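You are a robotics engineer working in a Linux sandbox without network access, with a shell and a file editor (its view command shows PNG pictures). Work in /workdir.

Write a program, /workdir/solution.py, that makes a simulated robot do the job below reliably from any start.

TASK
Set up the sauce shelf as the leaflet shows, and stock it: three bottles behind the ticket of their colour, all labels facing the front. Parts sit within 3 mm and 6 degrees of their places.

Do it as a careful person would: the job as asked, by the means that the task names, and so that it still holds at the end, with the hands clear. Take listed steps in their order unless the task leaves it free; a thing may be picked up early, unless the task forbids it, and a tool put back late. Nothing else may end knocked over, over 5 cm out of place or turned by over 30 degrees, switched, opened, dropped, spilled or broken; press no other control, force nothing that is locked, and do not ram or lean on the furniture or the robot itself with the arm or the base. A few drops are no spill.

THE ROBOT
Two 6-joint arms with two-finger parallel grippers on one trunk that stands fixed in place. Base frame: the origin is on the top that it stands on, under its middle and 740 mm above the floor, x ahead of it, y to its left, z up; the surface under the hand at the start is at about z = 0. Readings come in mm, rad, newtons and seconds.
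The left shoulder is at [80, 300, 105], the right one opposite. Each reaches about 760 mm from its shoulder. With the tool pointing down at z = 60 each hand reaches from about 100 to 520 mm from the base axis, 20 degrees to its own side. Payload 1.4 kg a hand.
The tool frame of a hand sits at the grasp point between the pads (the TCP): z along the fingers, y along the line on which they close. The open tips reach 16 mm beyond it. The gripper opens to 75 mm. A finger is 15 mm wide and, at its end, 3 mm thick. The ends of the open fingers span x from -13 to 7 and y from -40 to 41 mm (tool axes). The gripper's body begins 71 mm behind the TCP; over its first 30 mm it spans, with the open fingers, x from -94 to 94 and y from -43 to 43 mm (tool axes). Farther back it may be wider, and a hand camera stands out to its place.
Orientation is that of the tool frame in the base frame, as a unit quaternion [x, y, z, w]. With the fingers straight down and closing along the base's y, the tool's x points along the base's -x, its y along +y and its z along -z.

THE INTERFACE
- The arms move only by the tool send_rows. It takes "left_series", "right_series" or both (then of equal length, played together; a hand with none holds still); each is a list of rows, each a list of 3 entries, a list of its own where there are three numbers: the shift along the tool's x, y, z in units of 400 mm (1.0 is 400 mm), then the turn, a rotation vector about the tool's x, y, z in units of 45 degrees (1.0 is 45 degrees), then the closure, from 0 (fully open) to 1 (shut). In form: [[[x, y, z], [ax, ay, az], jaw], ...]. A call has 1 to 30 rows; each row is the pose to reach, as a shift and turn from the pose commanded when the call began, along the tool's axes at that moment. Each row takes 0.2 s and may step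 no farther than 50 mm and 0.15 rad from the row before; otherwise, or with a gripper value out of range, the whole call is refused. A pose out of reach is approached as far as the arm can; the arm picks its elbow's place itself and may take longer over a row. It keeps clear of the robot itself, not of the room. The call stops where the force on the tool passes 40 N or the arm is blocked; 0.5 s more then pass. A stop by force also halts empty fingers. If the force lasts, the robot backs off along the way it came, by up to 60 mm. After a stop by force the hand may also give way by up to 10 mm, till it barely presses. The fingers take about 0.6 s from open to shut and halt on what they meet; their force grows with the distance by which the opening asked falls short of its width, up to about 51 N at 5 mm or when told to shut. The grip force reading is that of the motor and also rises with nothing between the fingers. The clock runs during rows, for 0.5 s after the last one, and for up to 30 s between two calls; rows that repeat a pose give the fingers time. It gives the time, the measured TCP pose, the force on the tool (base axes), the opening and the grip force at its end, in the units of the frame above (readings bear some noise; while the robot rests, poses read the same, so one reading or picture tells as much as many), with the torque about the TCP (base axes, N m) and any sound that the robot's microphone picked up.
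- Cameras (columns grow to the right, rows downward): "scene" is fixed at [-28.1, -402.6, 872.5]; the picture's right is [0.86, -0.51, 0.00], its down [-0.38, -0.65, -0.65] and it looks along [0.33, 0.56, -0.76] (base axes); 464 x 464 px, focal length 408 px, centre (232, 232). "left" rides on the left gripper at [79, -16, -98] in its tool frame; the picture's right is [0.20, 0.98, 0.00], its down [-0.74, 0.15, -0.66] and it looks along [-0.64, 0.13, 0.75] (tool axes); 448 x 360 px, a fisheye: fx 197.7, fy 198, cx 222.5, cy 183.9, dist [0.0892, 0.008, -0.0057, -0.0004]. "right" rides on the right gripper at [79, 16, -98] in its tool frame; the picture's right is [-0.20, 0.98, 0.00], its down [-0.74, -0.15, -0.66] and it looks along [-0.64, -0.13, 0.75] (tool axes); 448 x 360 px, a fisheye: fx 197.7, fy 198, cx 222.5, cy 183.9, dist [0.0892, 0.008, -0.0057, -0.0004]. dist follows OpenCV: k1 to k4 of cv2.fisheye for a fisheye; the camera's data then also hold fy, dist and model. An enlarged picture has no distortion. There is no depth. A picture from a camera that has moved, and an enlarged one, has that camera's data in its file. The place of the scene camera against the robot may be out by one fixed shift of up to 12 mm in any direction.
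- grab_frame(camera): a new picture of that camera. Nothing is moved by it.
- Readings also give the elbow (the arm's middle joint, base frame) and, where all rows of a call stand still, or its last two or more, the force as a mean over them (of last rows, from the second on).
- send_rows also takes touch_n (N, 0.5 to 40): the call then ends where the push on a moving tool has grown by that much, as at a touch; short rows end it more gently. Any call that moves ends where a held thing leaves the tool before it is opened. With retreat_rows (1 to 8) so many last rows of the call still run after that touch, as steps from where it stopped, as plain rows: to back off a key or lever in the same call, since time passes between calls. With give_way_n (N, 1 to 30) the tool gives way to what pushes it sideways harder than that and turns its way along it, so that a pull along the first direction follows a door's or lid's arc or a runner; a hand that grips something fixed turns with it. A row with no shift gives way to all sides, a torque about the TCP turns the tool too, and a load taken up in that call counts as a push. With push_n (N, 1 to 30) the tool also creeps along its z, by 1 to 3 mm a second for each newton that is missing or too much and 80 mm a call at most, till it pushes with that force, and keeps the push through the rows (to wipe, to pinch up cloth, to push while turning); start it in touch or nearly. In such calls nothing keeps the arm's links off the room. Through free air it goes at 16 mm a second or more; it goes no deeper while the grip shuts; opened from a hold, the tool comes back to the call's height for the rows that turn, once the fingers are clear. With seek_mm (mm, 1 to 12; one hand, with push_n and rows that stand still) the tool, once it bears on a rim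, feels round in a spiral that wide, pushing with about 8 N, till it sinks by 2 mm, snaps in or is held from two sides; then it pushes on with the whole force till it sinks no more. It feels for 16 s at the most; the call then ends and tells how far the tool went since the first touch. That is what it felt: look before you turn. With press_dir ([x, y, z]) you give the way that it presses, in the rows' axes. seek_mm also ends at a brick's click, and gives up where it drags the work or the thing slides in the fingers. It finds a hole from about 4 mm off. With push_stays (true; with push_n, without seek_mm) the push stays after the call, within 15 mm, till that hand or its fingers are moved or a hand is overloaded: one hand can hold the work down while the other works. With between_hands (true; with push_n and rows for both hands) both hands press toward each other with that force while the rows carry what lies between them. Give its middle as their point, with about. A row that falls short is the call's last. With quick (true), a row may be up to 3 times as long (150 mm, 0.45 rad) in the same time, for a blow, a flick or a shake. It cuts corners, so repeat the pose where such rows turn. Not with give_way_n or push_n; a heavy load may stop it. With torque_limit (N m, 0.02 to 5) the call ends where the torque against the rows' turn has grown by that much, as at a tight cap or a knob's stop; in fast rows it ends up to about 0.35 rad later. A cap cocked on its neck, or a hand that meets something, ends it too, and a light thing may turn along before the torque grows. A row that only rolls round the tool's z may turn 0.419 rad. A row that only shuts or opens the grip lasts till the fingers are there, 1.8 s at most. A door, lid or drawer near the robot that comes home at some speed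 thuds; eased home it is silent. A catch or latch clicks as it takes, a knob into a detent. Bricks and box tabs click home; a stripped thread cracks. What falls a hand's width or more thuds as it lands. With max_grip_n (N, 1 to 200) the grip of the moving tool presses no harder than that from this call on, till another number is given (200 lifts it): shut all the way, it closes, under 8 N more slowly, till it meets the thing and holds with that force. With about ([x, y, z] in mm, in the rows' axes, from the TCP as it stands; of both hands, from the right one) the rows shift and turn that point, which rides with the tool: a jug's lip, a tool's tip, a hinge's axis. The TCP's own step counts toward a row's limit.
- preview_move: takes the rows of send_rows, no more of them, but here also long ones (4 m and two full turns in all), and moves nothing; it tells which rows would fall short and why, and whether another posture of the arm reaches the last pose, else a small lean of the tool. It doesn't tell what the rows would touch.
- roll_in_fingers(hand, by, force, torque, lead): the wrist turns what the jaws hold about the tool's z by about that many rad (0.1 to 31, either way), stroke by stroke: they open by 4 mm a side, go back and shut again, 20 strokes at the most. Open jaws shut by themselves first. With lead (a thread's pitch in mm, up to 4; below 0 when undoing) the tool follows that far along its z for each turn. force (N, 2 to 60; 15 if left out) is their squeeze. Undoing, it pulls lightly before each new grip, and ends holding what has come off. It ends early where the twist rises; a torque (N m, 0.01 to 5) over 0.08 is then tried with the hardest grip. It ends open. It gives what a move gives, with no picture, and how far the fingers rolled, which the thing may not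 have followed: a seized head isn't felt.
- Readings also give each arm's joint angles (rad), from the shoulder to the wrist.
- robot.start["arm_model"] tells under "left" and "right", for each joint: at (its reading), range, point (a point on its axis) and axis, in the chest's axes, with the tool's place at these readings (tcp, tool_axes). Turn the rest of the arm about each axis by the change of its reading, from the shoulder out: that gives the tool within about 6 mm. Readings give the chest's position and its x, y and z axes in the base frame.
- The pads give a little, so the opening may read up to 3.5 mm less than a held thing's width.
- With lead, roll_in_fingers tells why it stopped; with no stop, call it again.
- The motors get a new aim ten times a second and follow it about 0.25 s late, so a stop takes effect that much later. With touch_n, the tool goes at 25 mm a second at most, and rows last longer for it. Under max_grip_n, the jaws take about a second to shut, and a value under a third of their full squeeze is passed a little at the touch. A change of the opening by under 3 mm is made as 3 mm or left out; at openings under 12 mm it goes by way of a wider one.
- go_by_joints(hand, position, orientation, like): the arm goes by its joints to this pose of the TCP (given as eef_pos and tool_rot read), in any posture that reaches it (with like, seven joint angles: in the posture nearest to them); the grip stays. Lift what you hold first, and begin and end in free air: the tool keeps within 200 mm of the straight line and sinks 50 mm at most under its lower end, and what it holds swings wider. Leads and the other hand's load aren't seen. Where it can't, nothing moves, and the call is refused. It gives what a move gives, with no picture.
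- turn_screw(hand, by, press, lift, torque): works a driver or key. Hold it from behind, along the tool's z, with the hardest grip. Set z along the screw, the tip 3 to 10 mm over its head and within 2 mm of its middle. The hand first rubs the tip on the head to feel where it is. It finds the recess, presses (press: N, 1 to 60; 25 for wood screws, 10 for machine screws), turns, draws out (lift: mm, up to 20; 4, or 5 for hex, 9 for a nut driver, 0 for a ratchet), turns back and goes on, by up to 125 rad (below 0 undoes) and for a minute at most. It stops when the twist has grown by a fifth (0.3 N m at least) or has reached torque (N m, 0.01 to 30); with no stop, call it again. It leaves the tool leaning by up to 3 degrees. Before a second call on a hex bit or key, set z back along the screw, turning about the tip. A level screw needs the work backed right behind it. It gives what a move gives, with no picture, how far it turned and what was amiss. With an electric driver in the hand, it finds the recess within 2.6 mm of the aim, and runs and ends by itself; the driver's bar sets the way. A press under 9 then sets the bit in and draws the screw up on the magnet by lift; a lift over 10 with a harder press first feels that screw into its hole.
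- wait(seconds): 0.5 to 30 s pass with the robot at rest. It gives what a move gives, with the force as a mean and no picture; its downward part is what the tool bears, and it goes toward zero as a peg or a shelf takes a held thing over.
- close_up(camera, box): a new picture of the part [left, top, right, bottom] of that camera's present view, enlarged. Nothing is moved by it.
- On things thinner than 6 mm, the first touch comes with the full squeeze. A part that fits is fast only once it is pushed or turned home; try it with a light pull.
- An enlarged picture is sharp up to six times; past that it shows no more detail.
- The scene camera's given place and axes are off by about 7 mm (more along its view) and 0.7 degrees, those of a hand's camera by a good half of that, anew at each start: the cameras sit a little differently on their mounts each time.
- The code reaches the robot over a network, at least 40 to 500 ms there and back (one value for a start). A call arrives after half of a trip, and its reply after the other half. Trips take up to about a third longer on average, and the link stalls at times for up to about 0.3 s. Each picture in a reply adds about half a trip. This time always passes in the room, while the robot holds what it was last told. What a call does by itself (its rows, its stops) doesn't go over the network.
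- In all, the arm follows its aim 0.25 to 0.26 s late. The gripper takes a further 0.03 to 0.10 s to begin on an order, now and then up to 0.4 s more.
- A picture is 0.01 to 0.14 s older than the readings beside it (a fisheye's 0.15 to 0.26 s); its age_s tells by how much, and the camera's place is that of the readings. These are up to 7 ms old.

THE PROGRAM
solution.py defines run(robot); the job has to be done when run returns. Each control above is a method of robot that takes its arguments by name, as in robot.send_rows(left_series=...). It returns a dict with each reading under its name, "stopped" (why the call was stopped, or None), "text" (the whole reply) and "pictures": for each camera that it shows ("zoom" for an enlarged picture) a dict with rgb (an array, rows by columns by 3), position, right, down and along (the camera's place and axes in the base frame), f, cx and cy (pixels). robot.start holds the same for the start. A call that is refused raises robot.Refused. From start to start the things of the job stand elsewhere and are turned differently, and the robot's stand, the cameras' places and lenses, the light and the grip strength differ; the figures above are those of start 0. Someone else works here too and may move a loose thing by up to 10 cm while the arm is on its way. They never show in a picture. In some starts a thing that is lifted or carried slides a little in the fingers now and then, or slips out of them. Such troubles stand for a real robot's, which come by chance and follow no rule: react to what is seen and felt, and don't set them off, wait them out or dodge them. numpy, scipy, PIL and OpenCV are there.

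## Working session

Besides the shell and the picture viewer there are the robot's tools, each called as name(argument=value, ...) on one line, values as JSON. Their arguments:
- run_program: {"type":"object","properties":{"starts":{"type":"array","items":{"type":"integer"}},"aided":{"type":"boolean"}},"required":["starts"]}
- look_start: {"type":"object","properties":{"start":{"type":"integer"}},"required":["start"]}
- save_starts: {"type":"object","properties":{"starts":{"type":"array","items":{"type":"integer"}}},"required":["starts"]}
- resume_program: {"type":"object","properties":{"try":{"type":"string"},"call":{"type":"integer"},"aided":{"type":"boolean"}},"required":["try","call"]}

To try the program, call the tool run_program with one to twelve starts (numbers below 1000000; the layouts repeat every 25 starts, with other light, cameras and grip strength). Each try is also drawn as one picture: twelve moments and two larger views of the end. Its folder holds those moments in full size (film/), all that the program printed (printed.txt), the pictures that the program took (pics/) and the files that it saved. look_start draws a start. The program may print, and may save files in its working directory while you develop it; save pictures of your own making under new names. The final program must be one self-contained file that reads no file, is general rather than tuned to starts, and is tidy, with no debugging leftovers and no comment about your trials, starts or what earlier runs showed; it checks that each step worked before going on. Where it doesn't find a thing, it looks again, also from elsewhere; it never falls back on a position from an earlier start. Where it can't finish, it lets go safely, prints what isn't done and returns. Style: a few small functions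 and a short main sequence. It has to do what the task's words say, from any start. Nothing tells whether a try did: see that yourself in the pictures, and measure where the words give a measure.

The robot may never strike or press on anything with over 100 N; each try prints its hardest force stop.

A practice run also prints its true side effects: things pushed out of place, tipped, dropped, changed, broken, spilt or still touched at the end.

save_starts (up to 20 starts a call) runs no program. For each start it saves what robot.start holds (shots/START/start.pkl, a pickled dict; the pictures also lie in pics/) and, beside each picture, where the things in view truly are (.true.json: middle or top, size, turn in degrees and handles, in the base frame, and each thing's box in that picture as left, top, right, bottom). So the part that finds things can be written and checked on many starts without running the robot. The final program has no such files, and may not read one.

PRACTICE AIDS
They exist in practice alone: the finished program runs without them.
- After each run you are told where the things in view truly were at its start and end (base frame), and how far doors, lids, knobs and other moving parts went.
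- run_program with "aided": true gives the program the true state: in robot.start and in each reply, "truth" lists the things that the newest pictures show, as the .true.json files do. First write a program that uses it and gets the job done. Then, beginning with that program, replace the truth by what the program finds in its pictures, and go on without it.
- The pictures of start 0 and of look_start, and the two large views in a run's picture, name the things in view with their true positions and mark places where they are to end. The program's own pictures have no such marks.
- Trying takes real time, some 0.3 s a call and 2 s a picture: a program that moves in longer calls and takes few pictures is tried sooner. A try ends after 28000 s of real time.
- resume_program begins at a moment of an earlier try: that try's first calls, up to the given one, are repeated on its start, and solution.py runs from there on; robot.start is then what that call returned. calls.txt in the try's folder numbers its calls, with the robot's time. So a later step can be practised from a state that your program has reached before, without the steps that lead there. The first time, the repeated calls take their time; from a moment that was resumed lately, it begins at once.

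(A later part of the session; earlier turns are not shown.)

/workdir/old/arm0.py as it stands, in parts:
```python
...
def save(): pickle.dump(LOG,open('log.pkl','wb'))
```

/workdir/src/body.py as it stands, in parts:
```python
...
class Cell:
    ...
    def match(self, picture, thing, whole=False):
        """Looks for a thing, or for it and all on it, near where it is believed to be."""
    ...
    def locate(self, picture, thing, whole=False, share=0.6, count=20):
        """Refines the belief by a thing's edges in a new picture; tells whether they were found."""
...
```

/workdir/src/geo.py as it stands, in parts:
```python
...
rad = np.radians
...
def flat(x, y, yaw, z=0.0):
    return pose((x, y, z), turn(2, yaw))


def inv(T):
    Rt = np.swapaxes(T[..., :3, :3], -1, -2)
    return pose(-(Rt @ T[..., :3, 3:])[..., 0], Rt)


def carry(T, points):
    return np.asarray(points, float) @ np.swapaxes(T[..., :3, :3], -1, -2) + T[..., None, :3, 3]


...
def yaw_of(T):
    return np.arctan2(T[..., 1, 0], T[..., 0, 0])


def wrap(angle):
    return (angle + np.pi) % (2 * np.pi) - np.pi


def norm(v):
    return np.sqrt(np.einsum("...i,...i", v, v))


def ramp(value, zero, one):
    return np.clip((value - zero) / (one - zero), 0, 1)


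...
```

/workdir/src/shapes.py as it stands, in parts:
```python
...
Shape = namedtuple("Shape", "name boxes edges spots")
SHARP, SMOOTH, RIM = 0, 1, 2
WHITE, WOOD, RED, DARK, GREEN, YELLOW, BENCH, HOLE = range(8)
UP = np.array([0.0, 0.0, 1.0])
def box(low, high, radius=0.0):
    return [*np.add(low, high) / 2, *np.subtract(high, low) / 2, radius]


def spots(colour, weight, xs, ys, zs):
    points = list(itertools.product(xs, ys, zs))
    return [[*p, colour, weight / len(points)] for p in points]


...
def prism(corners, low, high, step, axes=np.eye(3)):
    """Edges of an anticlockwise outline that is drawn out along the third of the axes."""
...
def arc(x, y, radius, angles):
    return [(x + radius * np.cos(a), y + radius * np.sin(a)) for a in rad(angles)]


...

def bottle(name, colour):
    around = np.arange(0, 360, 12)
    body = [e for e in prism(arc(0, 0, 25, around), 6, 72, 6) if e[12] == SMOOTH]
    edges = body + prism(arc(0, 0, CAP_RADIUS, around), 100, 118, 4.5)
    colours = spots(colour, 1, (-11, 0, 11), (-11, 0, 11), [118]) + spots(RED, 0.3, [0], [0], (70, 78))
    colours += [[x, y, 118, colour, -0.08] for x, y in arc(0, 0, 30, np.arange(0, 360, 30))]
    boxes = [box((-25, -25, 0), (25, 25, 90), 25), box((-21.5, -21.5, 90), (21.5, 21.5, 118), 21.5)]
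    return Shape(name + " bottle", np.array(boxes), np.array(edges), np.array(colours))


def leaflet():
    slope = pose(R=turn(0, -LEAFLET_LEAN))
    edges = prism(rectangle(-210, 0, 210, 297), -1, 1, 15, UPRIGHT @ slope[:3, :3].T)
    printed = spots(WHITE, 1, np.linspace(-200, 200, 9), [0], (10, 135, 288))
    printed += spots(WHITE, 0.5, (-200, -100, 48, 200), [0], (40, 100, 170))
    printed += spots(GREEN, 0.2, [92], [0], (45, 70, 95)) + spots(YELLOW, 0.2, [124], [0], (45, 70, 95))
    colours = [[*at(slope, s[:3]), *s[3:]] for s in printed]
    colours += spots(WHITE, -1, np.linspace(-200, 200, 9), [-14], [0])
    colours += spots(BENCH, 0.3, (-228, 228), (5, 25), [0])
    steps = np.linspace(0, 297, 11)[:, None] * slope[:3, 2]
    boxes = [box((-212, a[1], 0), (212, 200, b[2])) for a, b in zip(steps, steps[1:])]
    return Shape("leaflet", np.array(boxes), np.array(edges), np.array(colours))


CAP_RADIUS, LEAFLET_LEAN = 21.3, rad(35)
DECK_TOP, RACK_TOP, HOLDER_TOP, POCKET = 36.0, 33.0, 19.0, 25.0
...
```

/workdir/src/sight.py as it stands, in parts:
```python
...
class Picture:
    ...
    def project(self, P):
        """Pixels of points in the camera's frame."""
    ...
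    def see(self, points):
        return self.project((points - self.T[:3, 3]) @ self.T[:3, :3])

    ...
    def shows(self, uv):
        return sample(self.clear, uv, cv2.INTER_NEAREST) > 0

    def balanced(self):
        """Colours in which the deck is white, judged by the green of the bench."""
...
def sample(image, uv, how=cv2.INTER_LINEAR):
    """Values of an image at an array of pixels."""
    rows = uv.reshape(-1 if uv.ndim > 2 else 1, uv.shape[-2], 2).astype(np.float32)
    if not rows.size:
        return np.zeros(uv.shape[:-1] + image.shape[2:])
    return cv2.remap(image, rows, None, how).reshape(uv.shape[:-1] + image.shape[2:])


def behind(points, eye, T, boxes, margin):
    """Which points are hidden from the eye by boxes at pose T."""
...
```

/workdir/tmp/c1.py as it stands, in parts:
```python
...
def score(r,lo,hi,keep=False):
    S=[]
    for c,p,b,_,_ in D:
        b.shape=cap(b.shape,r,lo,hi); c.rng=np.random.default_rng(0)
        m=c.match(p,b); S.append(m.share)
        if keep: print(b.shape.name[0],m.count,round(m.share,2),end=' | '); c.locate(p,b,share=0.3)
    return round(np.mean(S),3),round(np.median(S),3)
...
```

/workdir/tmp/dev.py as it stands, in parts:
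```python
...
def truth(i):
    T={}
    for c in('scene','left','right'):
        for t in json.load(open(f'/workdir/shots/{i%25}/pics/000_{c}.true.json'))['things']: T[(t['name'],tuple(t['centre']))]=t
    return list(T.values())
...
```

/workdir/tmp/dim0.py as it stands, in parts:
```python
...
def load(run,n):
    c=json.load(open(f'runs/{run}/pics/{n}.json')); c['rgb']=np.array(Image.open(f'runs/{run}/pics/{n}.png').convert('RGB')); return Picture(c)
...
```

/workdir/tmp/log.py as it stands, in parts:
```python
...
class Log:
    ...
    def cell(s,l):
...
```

View /workdir/tmp/a.png

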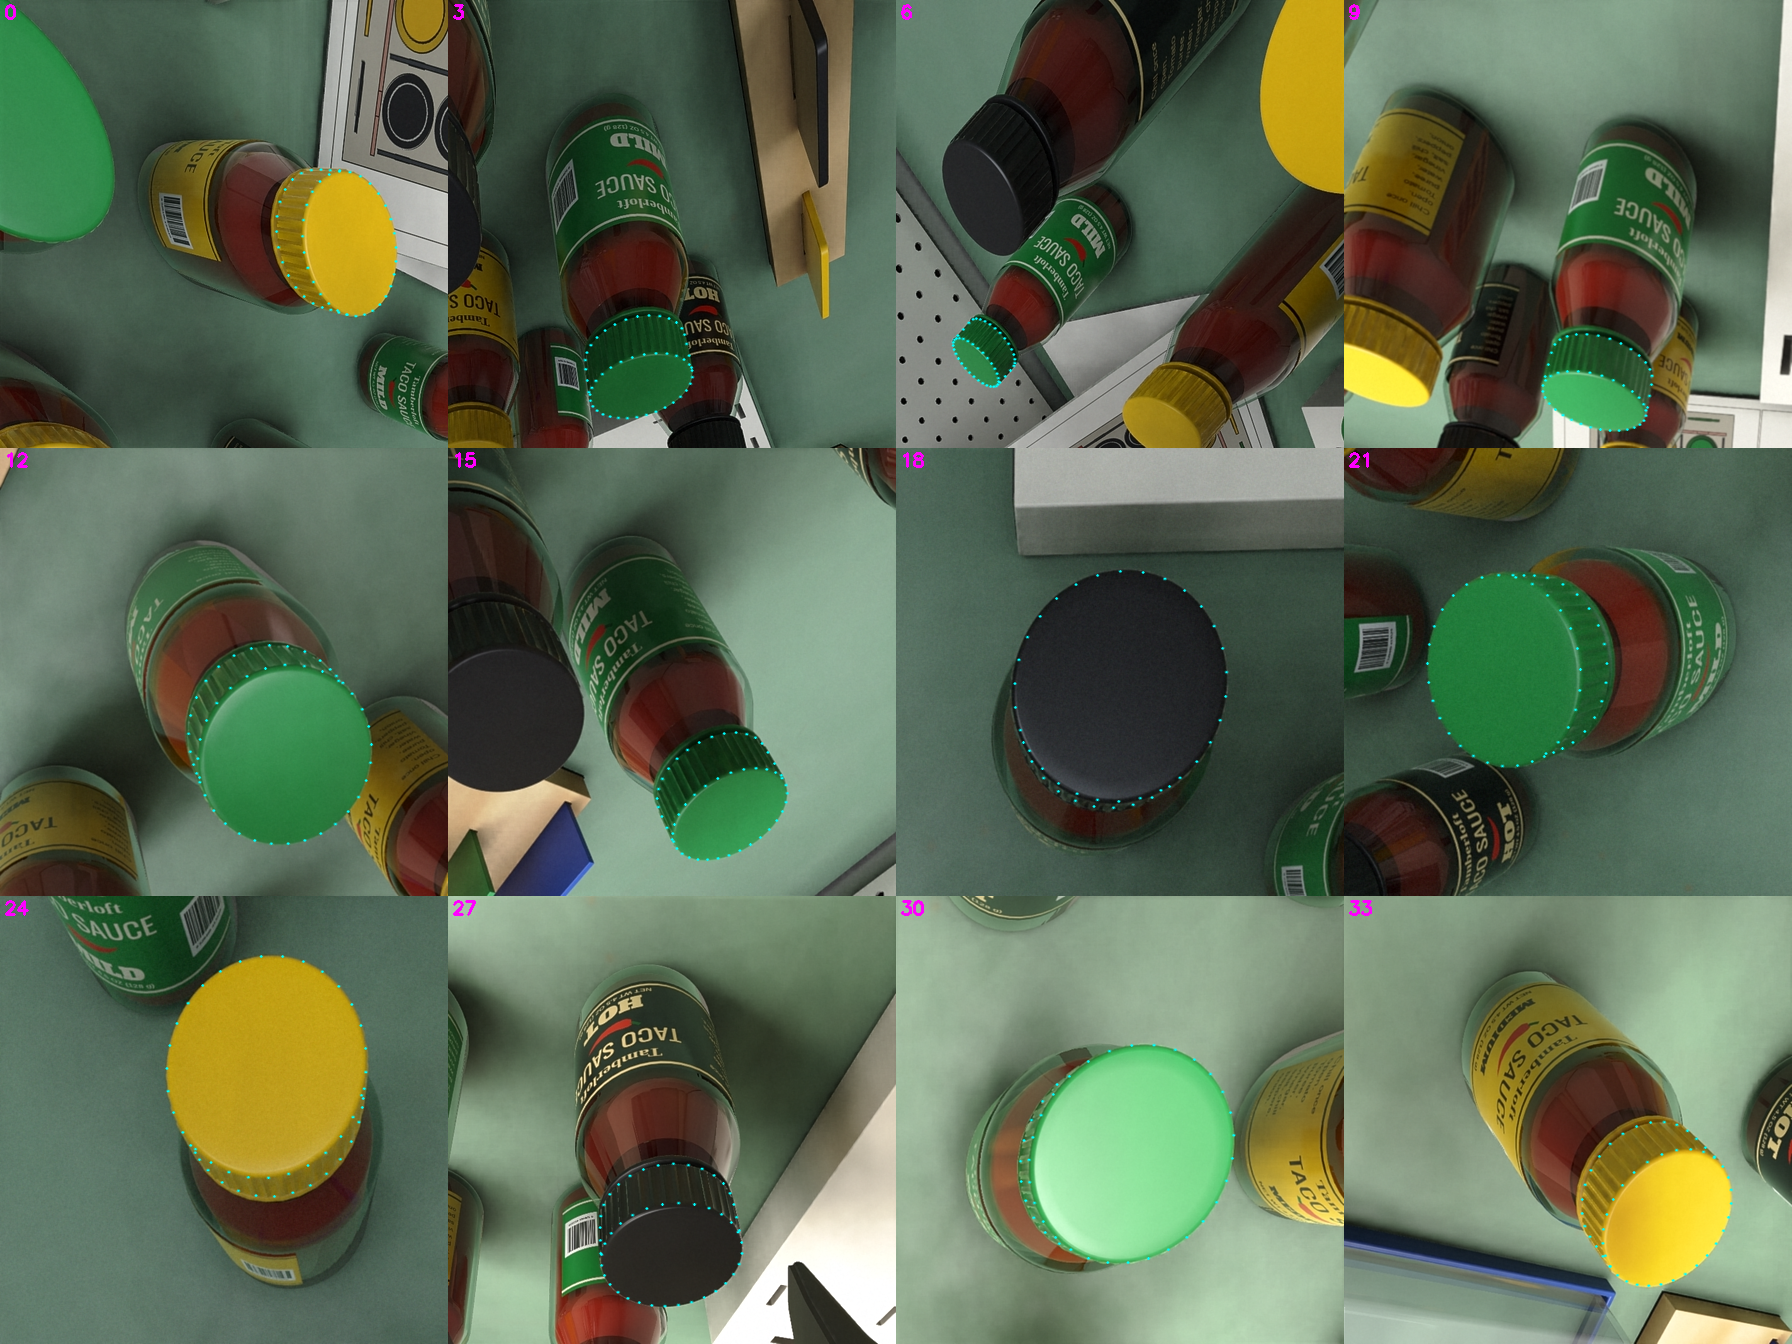

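```bash
cd /workdir/tmp && cat > c3.py <<'E'
from c1 import *
for c,p,b,_,_ in D: b.shape=b.shape._replace(boxes=np.array([box((-25,-25,0),(25,25,80),25),box((-17,-17,80),(17,17,118),17)]))
score(18.7,103,118.3,True); print()
A=rad(np.arange(-180,180,1.)); Z=np.arange(80,5,-.45)
U=[]
for i,(c,p,b,r,l) in enumerate(D):
    T=[t for t in (l['truth'] or []) if 'sauce' in t['name'] or 'bottle' in t['name']] if isinstance(l['truth'],list) else []
    T+=[t for t in truth(int(r.split('start')[1])) if 'bottle' in t['name'] or 'sauce' in t['name']]
    T=[t for t in T if norm(np.array(t['centre'][:2])-b.T[:2,3])<15]
    yaw=rad(T[0]['yaw']) if T else None
    F=flat(*b.T[:2,3],yaw or 0)
    n=np.stack([np.sin(A),-np.cos(A),0*A],-1)@F[:3,:3].T
    P=F[:3,3]+25.1*n[None]+Z[:,None,None]*[0,0,1]
    eye=p.T[:3,3]-P; cs=(eye*n).sum(-1)/norm(eye)
    uv=p.see(P); im=sample(p.balanced(),uv); ok=(cs>.15)&p.shows(uv)
    for o in c.things:
        if o is not b: ok&=~behind(P.reshape(-1,3),p.T[:3,3],o.T,o.shape.boxes,1).reshape(ok.shape)
    U.append((b.shape.name,yaw,im,ok*cs,r))
    if T: print(i,T[0]['name'],T[0]['yaw'],(b.T[:2,3]-T[0]['centre'][:2]).round(1),end=' | ')
pickle.dump((A,Z,U),open('unw.pkl','wb'))
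ims=[np.uint8(np.clip(im*(w>0)[...,None]*1.1,0,1)*255) for n,y,im,w,r in U if y is not None and w.max()>.35]
ims=ims[:35]+[ims[0]*0]*(35-len(ims[:35]))
W=np.vstack([np.hstack(ims[i:i+5]) for i in range(0,35,5)]); W[:,180::360]=(255,0,255); Image.fromarray(W).save('a.png')
E
python c3.py | tail -1
```

```text
0 medium sauce bottle -160.0 [0.6 2.9] | 1 mild sauce bottle -140.0 [0.9 2. ] | 2 mild sauce bottle -76.0 [1.5 0.4] | 3 mild sauce bottle -55.0 [ 2. -0.] | 4 medium sauce bottle -30.0 [2.5 1.2] | 5 medium sauce bottle -93.0 [4.  0.1] | 6 mild sauce bottle -76.0 [ 1.4 -1.5] | 9 mild sauce bottle -140.0 [-2.8  2.8] | 10 medium sauce bottle -160.0 [-2.3  0.8] | 12 mild sauce bottle -55.0 [-2.8  3.1] | 13 medium sauce bottle -30.0 [-2.6  1.1] | 14 medium sauce bottle -99.0 [-3.9 -2.8] | 15 mild sauce bottle -80.0 [-1.1  4.4] | 16 hot sauce bottle -110.0 [-2.1  2.7] | 19 medium sauce bottle -174.0 [-2.2  1.1] | 20 mild sauce bottle -140.0 [-1.1  2.1] | 21 mild sauce bottle -55.0 [0.7 2.9] | 22 medium sauce bottle -30.0 [-1.9  0.5] | 23 mild sauce bottle -59.0 [-13.3  -4.5] | 24 medium sauce bottle -120.0 [-4.9  0.9] | 26 medium sauce bottle -177.0 [-2.1  1.8] | 28 mild sauce bottle -140.0 [-2.2  0.2] | 30 mild sauce bottle -63.0 [-2.   1.5] | 31 medium sauce bottle -30.0 [-2.9  0.8] | 33 medium sauce bottle -112.0 [-4.5  1.2] | 34 mild sauce bottle -52.0 [-2.8  0. ] | 35 mild sauce bottle -140.0 [-2.   2.3] | 36 medium sauce bottle -176.0 [-3.3  3. ] | 38 mild sauce bottle -55.0 [-1.4  2.8] | 39 medium sauce bottle -30.0 [-3.2  4. ] | 41 mild sauce bottle -85.0 [-5.1  4.1] | 42 medium sauce bottle -111.0 [-3.6  1. ] | 45 medium sauce bottle -166.0 [-0.9 -0.9] | 46 mild sauce bottle -140.0 [-1.3 -2.6] | 47 mild sauce bottle -55.0 [ 0.1 -1.6] | 48 medium sauce bottle -30.0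 [ 0.3 -3.9] | 50 medium sauce bottle -115.0 [-2.9 -0.3] | 51 mild sauce bottle -64.0 [-1.6 -3.6] | 
```

View /workdir/tmp/a.png

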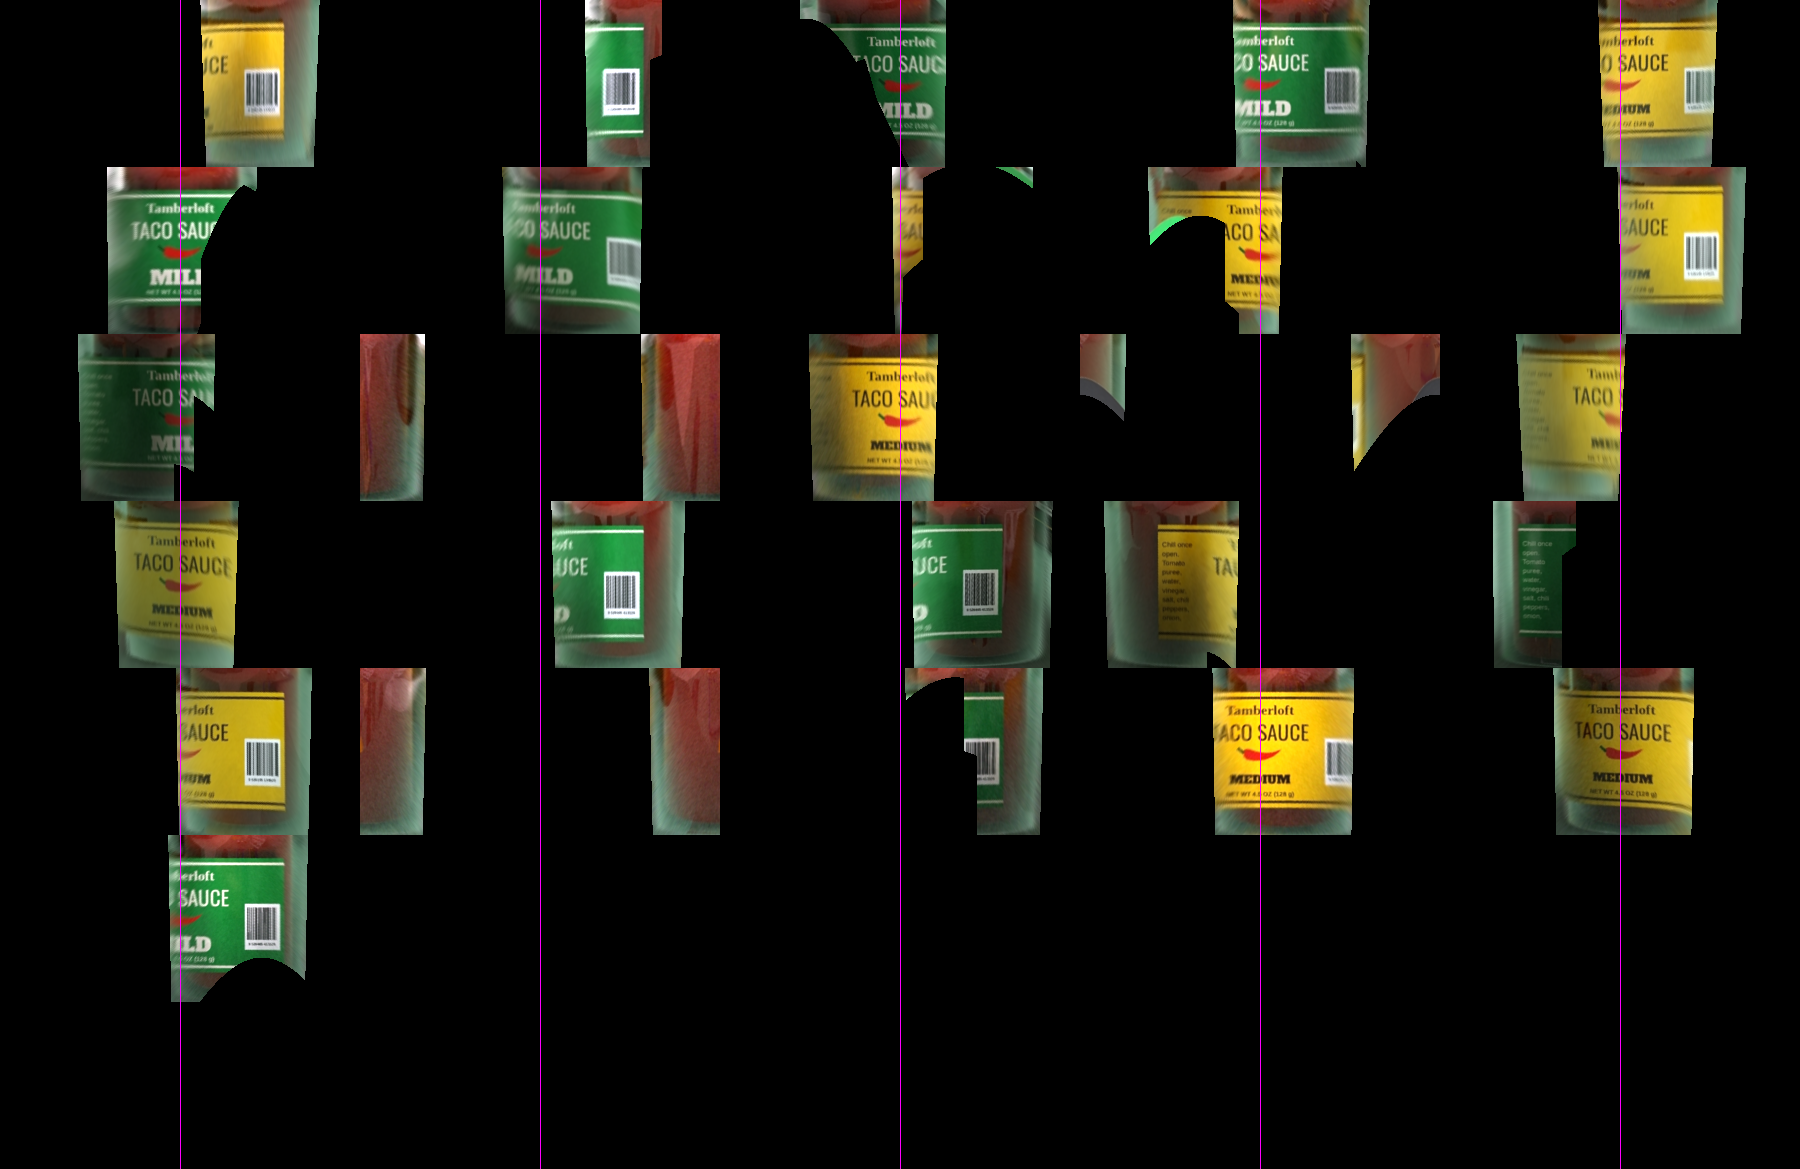

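```bash
cd /workdir/tmp && cat > c4.py <<'E'
import pickle,numpy as np,cv2
from PIL import Image
A,Z,U=pickle.load(open('unw.pkl','rb'))
def feat(im,w):
    L=np.log(im+.05); W=(w>.25)*w*((Z>15)&(Z<76))[:,None]
    m=(L*W[...,None]).sum(0)/(W.sum(0)[:,None]+1e-6); return (L-m)*(W>0)[...,None],W
def align(F,W,T,rng):
    best=(-9,0,0)
    for dz in range(-7,8):
        Fz,Wz=np.roll(F,dz,0),np.roll(W,dz,0)
        num=np.fft.irfft((np.fft.rfft(T,axis=1)*np.conj(np.fft.rfft(Fz*Wz[...,None],axis=1))).sum((0,2)))
        den=np.fft.irfft((np.fft.rfft((T*T).sum(2),axis=1)*np.conj(np.fft.rfft(Wz,axis=1))).sum(0))
        s=num/np.sqrt(np.maximum(den,1e-3)*(Fz*Fz*Wz[...,None]).sum()+1e-6); k=np.arange(-rng,rng+1); j=k[s[k].argmax()]
        best=max(best,(s[j],j,dz))
    return best
out={}
for name in('green','yellow','black'):
    V=[(im,w,y) for n,y,im,w,r in U if name in n and w.max()>.4 and (y is not None or name=='black')]
    sh=[(0,0)]*len(V); good=[1]*len(V)
    for it in range(4):
        if name=='black' and it==0: T=out['green'][0].mean(2,keepdims=True)*np.ones(3)
        else:
            S=np.zeros(V[0][0].shape); N=np.zeros(V[0][1].shape); R=S.copy()
            for (im,w,y),(a,dz),g in zip(V,sh,good):
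                F,W=feat(im,w); W=np.roll(W,(dz,a),(0,1))**4*g; S+=np.roll(F,(dz,a),(0,1))*W[...,None]; N+=W; R+=np.roll(im,(dz,a),(0,1))*W[...,None]
            T=S/(N[...,None]+1e-4); R=R/(N[...,None]+1e-6)
        res=[align(*feat(im,w),T,180 if name=='black' else 8) for im,w,y in V]; sh=[r[1:] for r in res]; good=[r[0]>(.5 if it else .35) for r in res]
    print(name,[(round(float(s),2),int(a),z) for s,a,z in res]); out[name]=T,R
pickle.dump(out,open('tpl.pkl','wb'))
W=np.vstack([np.uint8(np.clip(R*1.2,0,1)*255) for T,R in out.values()])[:,60:300]; W=cv2.resize(W,None,fx=3,fy=3,interpolation=cv2.INTER_CUBIC)
for a in range(-100,101,20): W[:12,(a+120)*3+1]=255
Image.fromarray(W).save('a.png')
E
python c4.py
```

```text
green [(0.95, 0, 0), (0.93, 0, 0), (0.93, 0, 1), (0.95, 0, 0), (0.82, -2, 0), (0.87, 0, 0), (0.91, 0, -2), (0.94, 1, 0), (0.99, 0, 0), (0.91, 0, -1), (0.95, 0, 0)]
yellow [(0.9, 0, 1), (0.84, 0, 2), (0.41, 0, 0), (0.84, 0, -1), (0.92, 1, 4), (0.97, 0, 0), (0.87, 0, -1), (0.19, -5, 1), (0.81, -1, 1), (0.89, 0, 0), (0.96, 0, 0), (0.28, -8, 5), (0.92, 0, 0), (0.9, -1, 0)]
black [(0.87, 19, -2), (0.85, 10, -1), (0.81, -3, 0), (0.83, 79, 0), (0.77, 50, -2), (0.86, 31, 0), (0.97, 45, 1), (0.99, 107, -1), (0.77, 30, -3), (0.9, 20, -1), (0.66, 88, -2)]
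```

View /workdir/tmp/a.png

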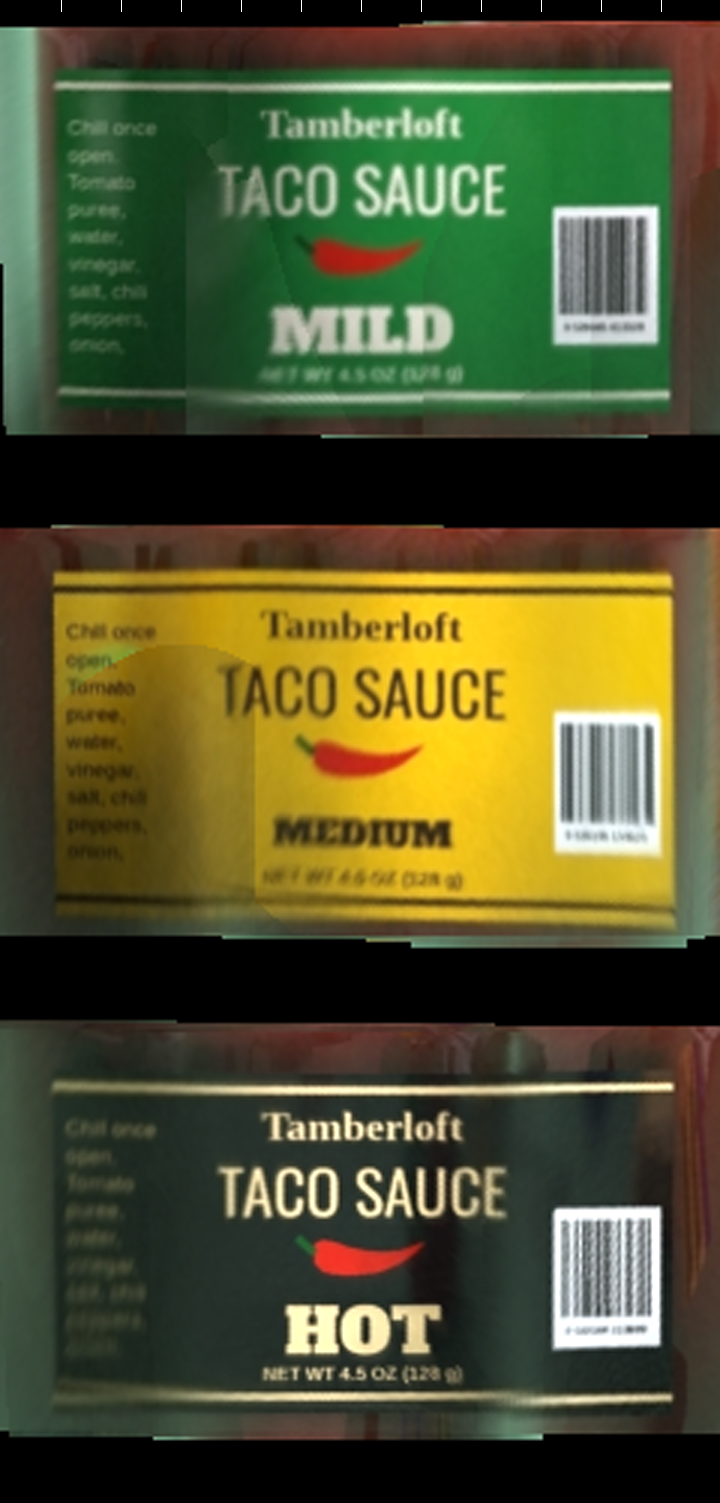

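```bash
cd /workdir && python - <<'E'
s=open('src/shapes.py').read()
a=s.index('def bottle('); b=s.index('def leaflet(')
s=s[:a]+'''def bottle(name, colour):
    around = np.arange(0, 360, 12)
    body = [e for e in prism(arc(0, 0, 25, around), 20, 70, 10) if e[12] == SMOOTH]
    edges = body + prism(arc(0, 0, CAP_RADIUS, around), 103, 118.3, 4)
    colours = spots(colour, 1, (-10, 0, 10), (-10, 0, 10), [118]) + spots(RED, 0.3, [0], [0], (76, 84))
    colours += [[x, y, 118, colour, -0.08] for x, y in arc(0, 0, 27, np.arange(0, 360, 30))]
    boxes = [box((-r, -r, low), (r, r, high), r) for r, low, high in ((25, 0, 84), (22, 84, 96), (CAP_RADIUS, 96, 118))]
    return Shape(name + " bottle", np.array(boxes), np.array(edges), np.array(colours))


'''+s[b:]
s=s.replace('CAP_RADIUS, LEAFLET_LEAN = 21.3,','CAP_RADIUS, LEAFLET_LEAN = 18.7,')
open('src/shapes.py','w').write(s)
E
cat > src/label.py <<'E'
from body import *

LABEL_ANGLES, LABEL_HEIGHTS = np.arange(-180.0, 180), np.arange(12, 76, 0.5)
PAPER_AND_INK = {"green bottle": ((0.1, 0.45, 0.18), (0.7, 0.75, 0.65)),
                 "yellow bottle": ((0.75, 0.6, 0.07), (0.15, 0.12, 0.05)),
                 "black bottle": ((0.12, 0.15, 0.14), (0.75, 0.7, 0.5))}


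def label_print(name):
    """The side of a bottle, unrolled: patches of (from, to) degrees, (from, to) height and colour."""
    paper, ink = np.array(PAPER_AND_INK[name])
    letters = [(a - 4, a + 4, 47.5, 55, 0.55) for a in (-43, -34, -24, -13, 2.2, 12.3, 22.5, 33.5, 44)]
    inked = [(-103, 103, 18.2, 69.6, 0), (-103, 103, 66.5, 67.5, 1), (-103, 103, 20.5, 21.5, 1), (-98, -74, 27, 62, 0.08),
             (-33, 33, 59, 62.5, 0.55), (-29, 29, 27.5, 33.5, 0.8), (-33, 33, 23, 25, 0.4), *letters]
    patches = [(*place, paper + share * (ink - paper)) for *place, share in inked]
    patches += [(-16, 6, 38.5, 43, (0.7, 0.13, 0.08)), (6, 18, 40, 43, (0.7, 0.13, 0.08)),
                (64.5, 99.5, 28.4, 48.8, 0.75), (66.5, 97, 33, 47.3, 0.4)]
    image = np.zeros((len(LABEL_HEIGHTS), len(LABEL_ANGLES), 3)) + (0.28, 0.15, 0.13)
    for a, b, low, high, colour in patches:
        image[np.ix_((LABEL_HEIGHTS >= low) & (LABEL_HEIGHTS < high), (LABEL_ANGLES >= a) & (LABEL_ANGLES < b))] = colour
    return image


def relief(image, weight):
    """Colours without the shading round the bottle."""
    image = np.log(cv2.GaussianBlur(image, (0, 0), 1.2) + 0.12)
    return image - (image * weight[..., None]).sum(0) / (weight.sum(0)[:, None] + 1e-6)


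def unrolled(cell, picture, bottle):
    """The bottle's side as the picture shows it: its points, colours and how well each is seen."""
    normals = np.c_[np.sin(rad(LABEL_ANGLES)), -np.cos(rad(LABEL_ANGLES)), 0 * LABEL_ANGLES]
    points = 25 * normals + LABEL_HEIGHTS[:, None, None] * UP
    C = inv(picture.T) @ bottle.T
    eye, uv = inv(C)[:3, 3], picture.project(carry(C, points))
    weight = ramp(((eye - points) * normals).sum(2) / norm(eye - points), 0.15, 0.5) * picture.shows(uv)
    for other in cell.things:
        if other is not bottle and norm(other.T[:3, 3] - bottle.T[:3, 3]) < 300:
            seen = weight > 0
            weight[seen] *= ~behind(points[seen], eye, inv(bottle.T) @ other.T, other.shape.boxes, 2.0)
    return points, sample(picture.balanced(), uv), weight


def round_about(a, b):
    """Sums of products of two unrolled sides, for each turn of the second."""
    return np.fft.irfft(np.fft.rfft(a, axis=1) * np.conj(np.fft.rfft(b, axis=1)), axis=1)


def match_label(cell, picture, bottle):
    """The label's best fit: its score, its lead over other turns, its turn, its rise and where it is seen."""
    points, colours, weight = unrolled(cell, picture, bottle)
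    if weight.sum() < 1500:
        return 0.0, 0.0, 0.0, 0.0, None
    seen, printed = relief(colours, weight), relief(label_print(bottle.shape.name), np.ones(weight.shape))
    rises, scores = np.arange(-10, 11), []
    for rise in rises:
        wanted = np.roll(printed, rise, 0)
        means = round_about(weight[..., None], wanted)
        power = round_about(weight, (wanted ** 2).sum(2)).sum(0)
        scores.append(round_about(seen * weight[..., None], wanted).sum((0, 2)) / np.sqrt(power + 0.002 * weight.sum()))
    scores = np.array(scores) / np.sqrt((seen ** 2 * weight[..., None]).sum() + 1e-6)
    rise, shift = np.unravel_index(scores.argmax(), scores.shape)
    around = np.roll(scores.max(0), -shift)
    on_label = weight * np.roll(abs(LABEL_ANGLES) < 106, shift)
    middle = (points * on_label[..., None]).sum((0, 1)) / (on_label.sum() + 1e-6)
    return around[0], around[0] - around[20:-20].max(), wrap(rad(shift)), rises[rise] / 2, middle
E
sed -i '/means = round_about/d' src/label.py
cat > tmp/c5.py <<'E'
from c1 import *
from label import *
for i,(c,p,b,r,l) in enumerate(D):
    c.locate(p,b,share=0.3); m=c.match(p,b)
    T=[t for t in (l['truth'] or []) if 'bottle' in t['name']] if isinstance(l['truth'],list) else []
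    T+=[t for t in truth(int(r.split('start')[1])) if 'bottle' in t['name']]
    T=[t for t in T if norm(np.array(t['centre'][:2])-b.T[:2,3])<15]
    t0=time.time(); s,lead,a,dz,mid=match_label(c,p,b)
    e=np.degrees(wrap(a+yaw_of(b.T)-rad(T[0]['yaw']))) if T else np.nan
    print(f"{i} {b.shape.name[0]} sh{m.share:.2f} s{s:.2f} l{lead:.2f} e{e:.0f} a{np.degrees(a):.0f} z{dz}",end='\n' if i%3==2 else ' | ')
print(time.time()-t0)
E
cd tmp && python c5.py
```

```text
53
0 y sh1.00 s0.84 l0.26 e1 a-159 z0.5 | 1 g sh0.95 s0.91 l0.37 e-1 a-141 z0.0 | 2 g sh0.96 s0.83 l0.17 e1 a-75 z0.0
3 g sh0.92 s0.86 l0.26 e-0 a-55 z0.0 | 4 y sh0.92 s0.81 l0.14 e0 a-30 z1.0 | 5 y sh0.92 s0.00 l0.00 e93 a0 z0.0
6 g sh1.00 s0.84 l0.20 e0 a-76 z0.5 | 7 b sh1.00 s0.00 l0.00 enan a0 z0.0 | 8 b sh0.88 s0.71 l0.24 enan a-17 z-1.0
9 g sh0.86 s0.78 l0.23 e1 a-139 z0.5 | 10 y sh0.86 s0.46 l0.07 e6 a-154 z0.0 | 11 b sh0.96 s0.75 l0.30 enan a-11 z-0.5
12 g sh0.88 s0.00 l0.00 e55 a0 z0.0 | 13 y sh0.84 s0.78 l0.07 e1 a-29 z-0.5 | 14 y sh0.80 s0.88 l0.25 e-1 a-100 z-1.0
15 g sh1.00 s0.76 l0.20 e0 a-80 z0.0 | 16 b sh0.81 s0.47 l0.10 e1 a-109 z-4.0 | 17 b sh0.98 s0.00 l0.00 enan a0 z0.0
18 b sh0.97 s0.00 l0.00 enan a0 z0.0 | 19 y sh0.89 s0.16 l0.02 e29 a-145 z-5.0 | 20 g sh0.84 s0.79 l0.28 e0 a-140 z-3.5
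21 g sh0.82 s0.70 l0.13 e-1 a-56 z-2.5 | 22 y sh0.87 s0.78 l0.04 e1 a-29 z-0.5 | 23 g sh0.65 s0.00 l0.00 e59 a0 z0.0
24 y sh0.88 s0.00 l0.00 e120 a0 z0.0 | 25 b sh0.84 s0.67 l0.24 enan a-77 z-1.5 | 26 y sh0.98 s0.29 l0.03 e2 a-175 z0.0
27 b sh0.96 s0.71 l0.25 enan a-49 z0.5 | 28 g sh0.97 s0.00 l0.00 e140 a0 z0.0 | 29 b sh0.97 s0.80 l0.25 enan a-30 z0.0
30 g sh0.99 s0.00 l0.00 e63 a0 z0.0 | 31 y sh0.94 s0.66 l0.04 e0 a-30 z0.5 | 32 b sh0.90 s0.00 l0.00 enan a0 z0.0
33 y sh0.95 s0.75 l0.09 e0 a-112 z-0.5 | 34 g sh0.87 s0.00 l0.00 e52 a0 z0.0 | 35 g sh0.90 s0.87 l0.35 e0 a-140 z-1.0
36 y sh0.95 s0.00 l0.00 e176 a0 z0.0 | 37 b sh0.99 s0.77 l0.30 enan a-44 z0.0 | 38 g sh0.96 s0.86 l0.40 e-1 a-56 z0.0
39 y sh0.90 s0.57 l0.11 e3 a-27 z0.0 | 40 b sh0.90 s0.00 l0.00 enan a0 z0.0 | 41 g sh0.97 s0.69 l0.13 e0 a-85 z-0.5
42 y sh0.94 s0.91 l0.24 e-1 a-112 z-1.0 | 43 b sh0.99 s0.90 l0.49 enan a-107 z-0.5 | 44 b sh0.90 s0.40 l0.13 enan a-30 z-1.0
45 y sh0.99 s0.25 l0.06 e42 a-124 z-5.0 | 46 g sh0.78 s0.42 l0.05 e98 a-42 z-5.0 | 47 g sh0.91 s0.82 l0.29 e-0 a-55 z-0.5
48 y sh0.98 s0.88 l0.15 e-1 a-31 z0.0 | 49 b sh0.97 s0.82 l0.23 enan a-20 z-0.5 | 50 y sh0.86 s0.81 l0.10 e2 a-113 z0.0
51 g sh0.96 s0.90 l0.30 e0 a-64 z0.0 | 52 b sh0.88 s0.68 l0.22 enan a-88 z-0.5 | 0.17818832397460938
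```

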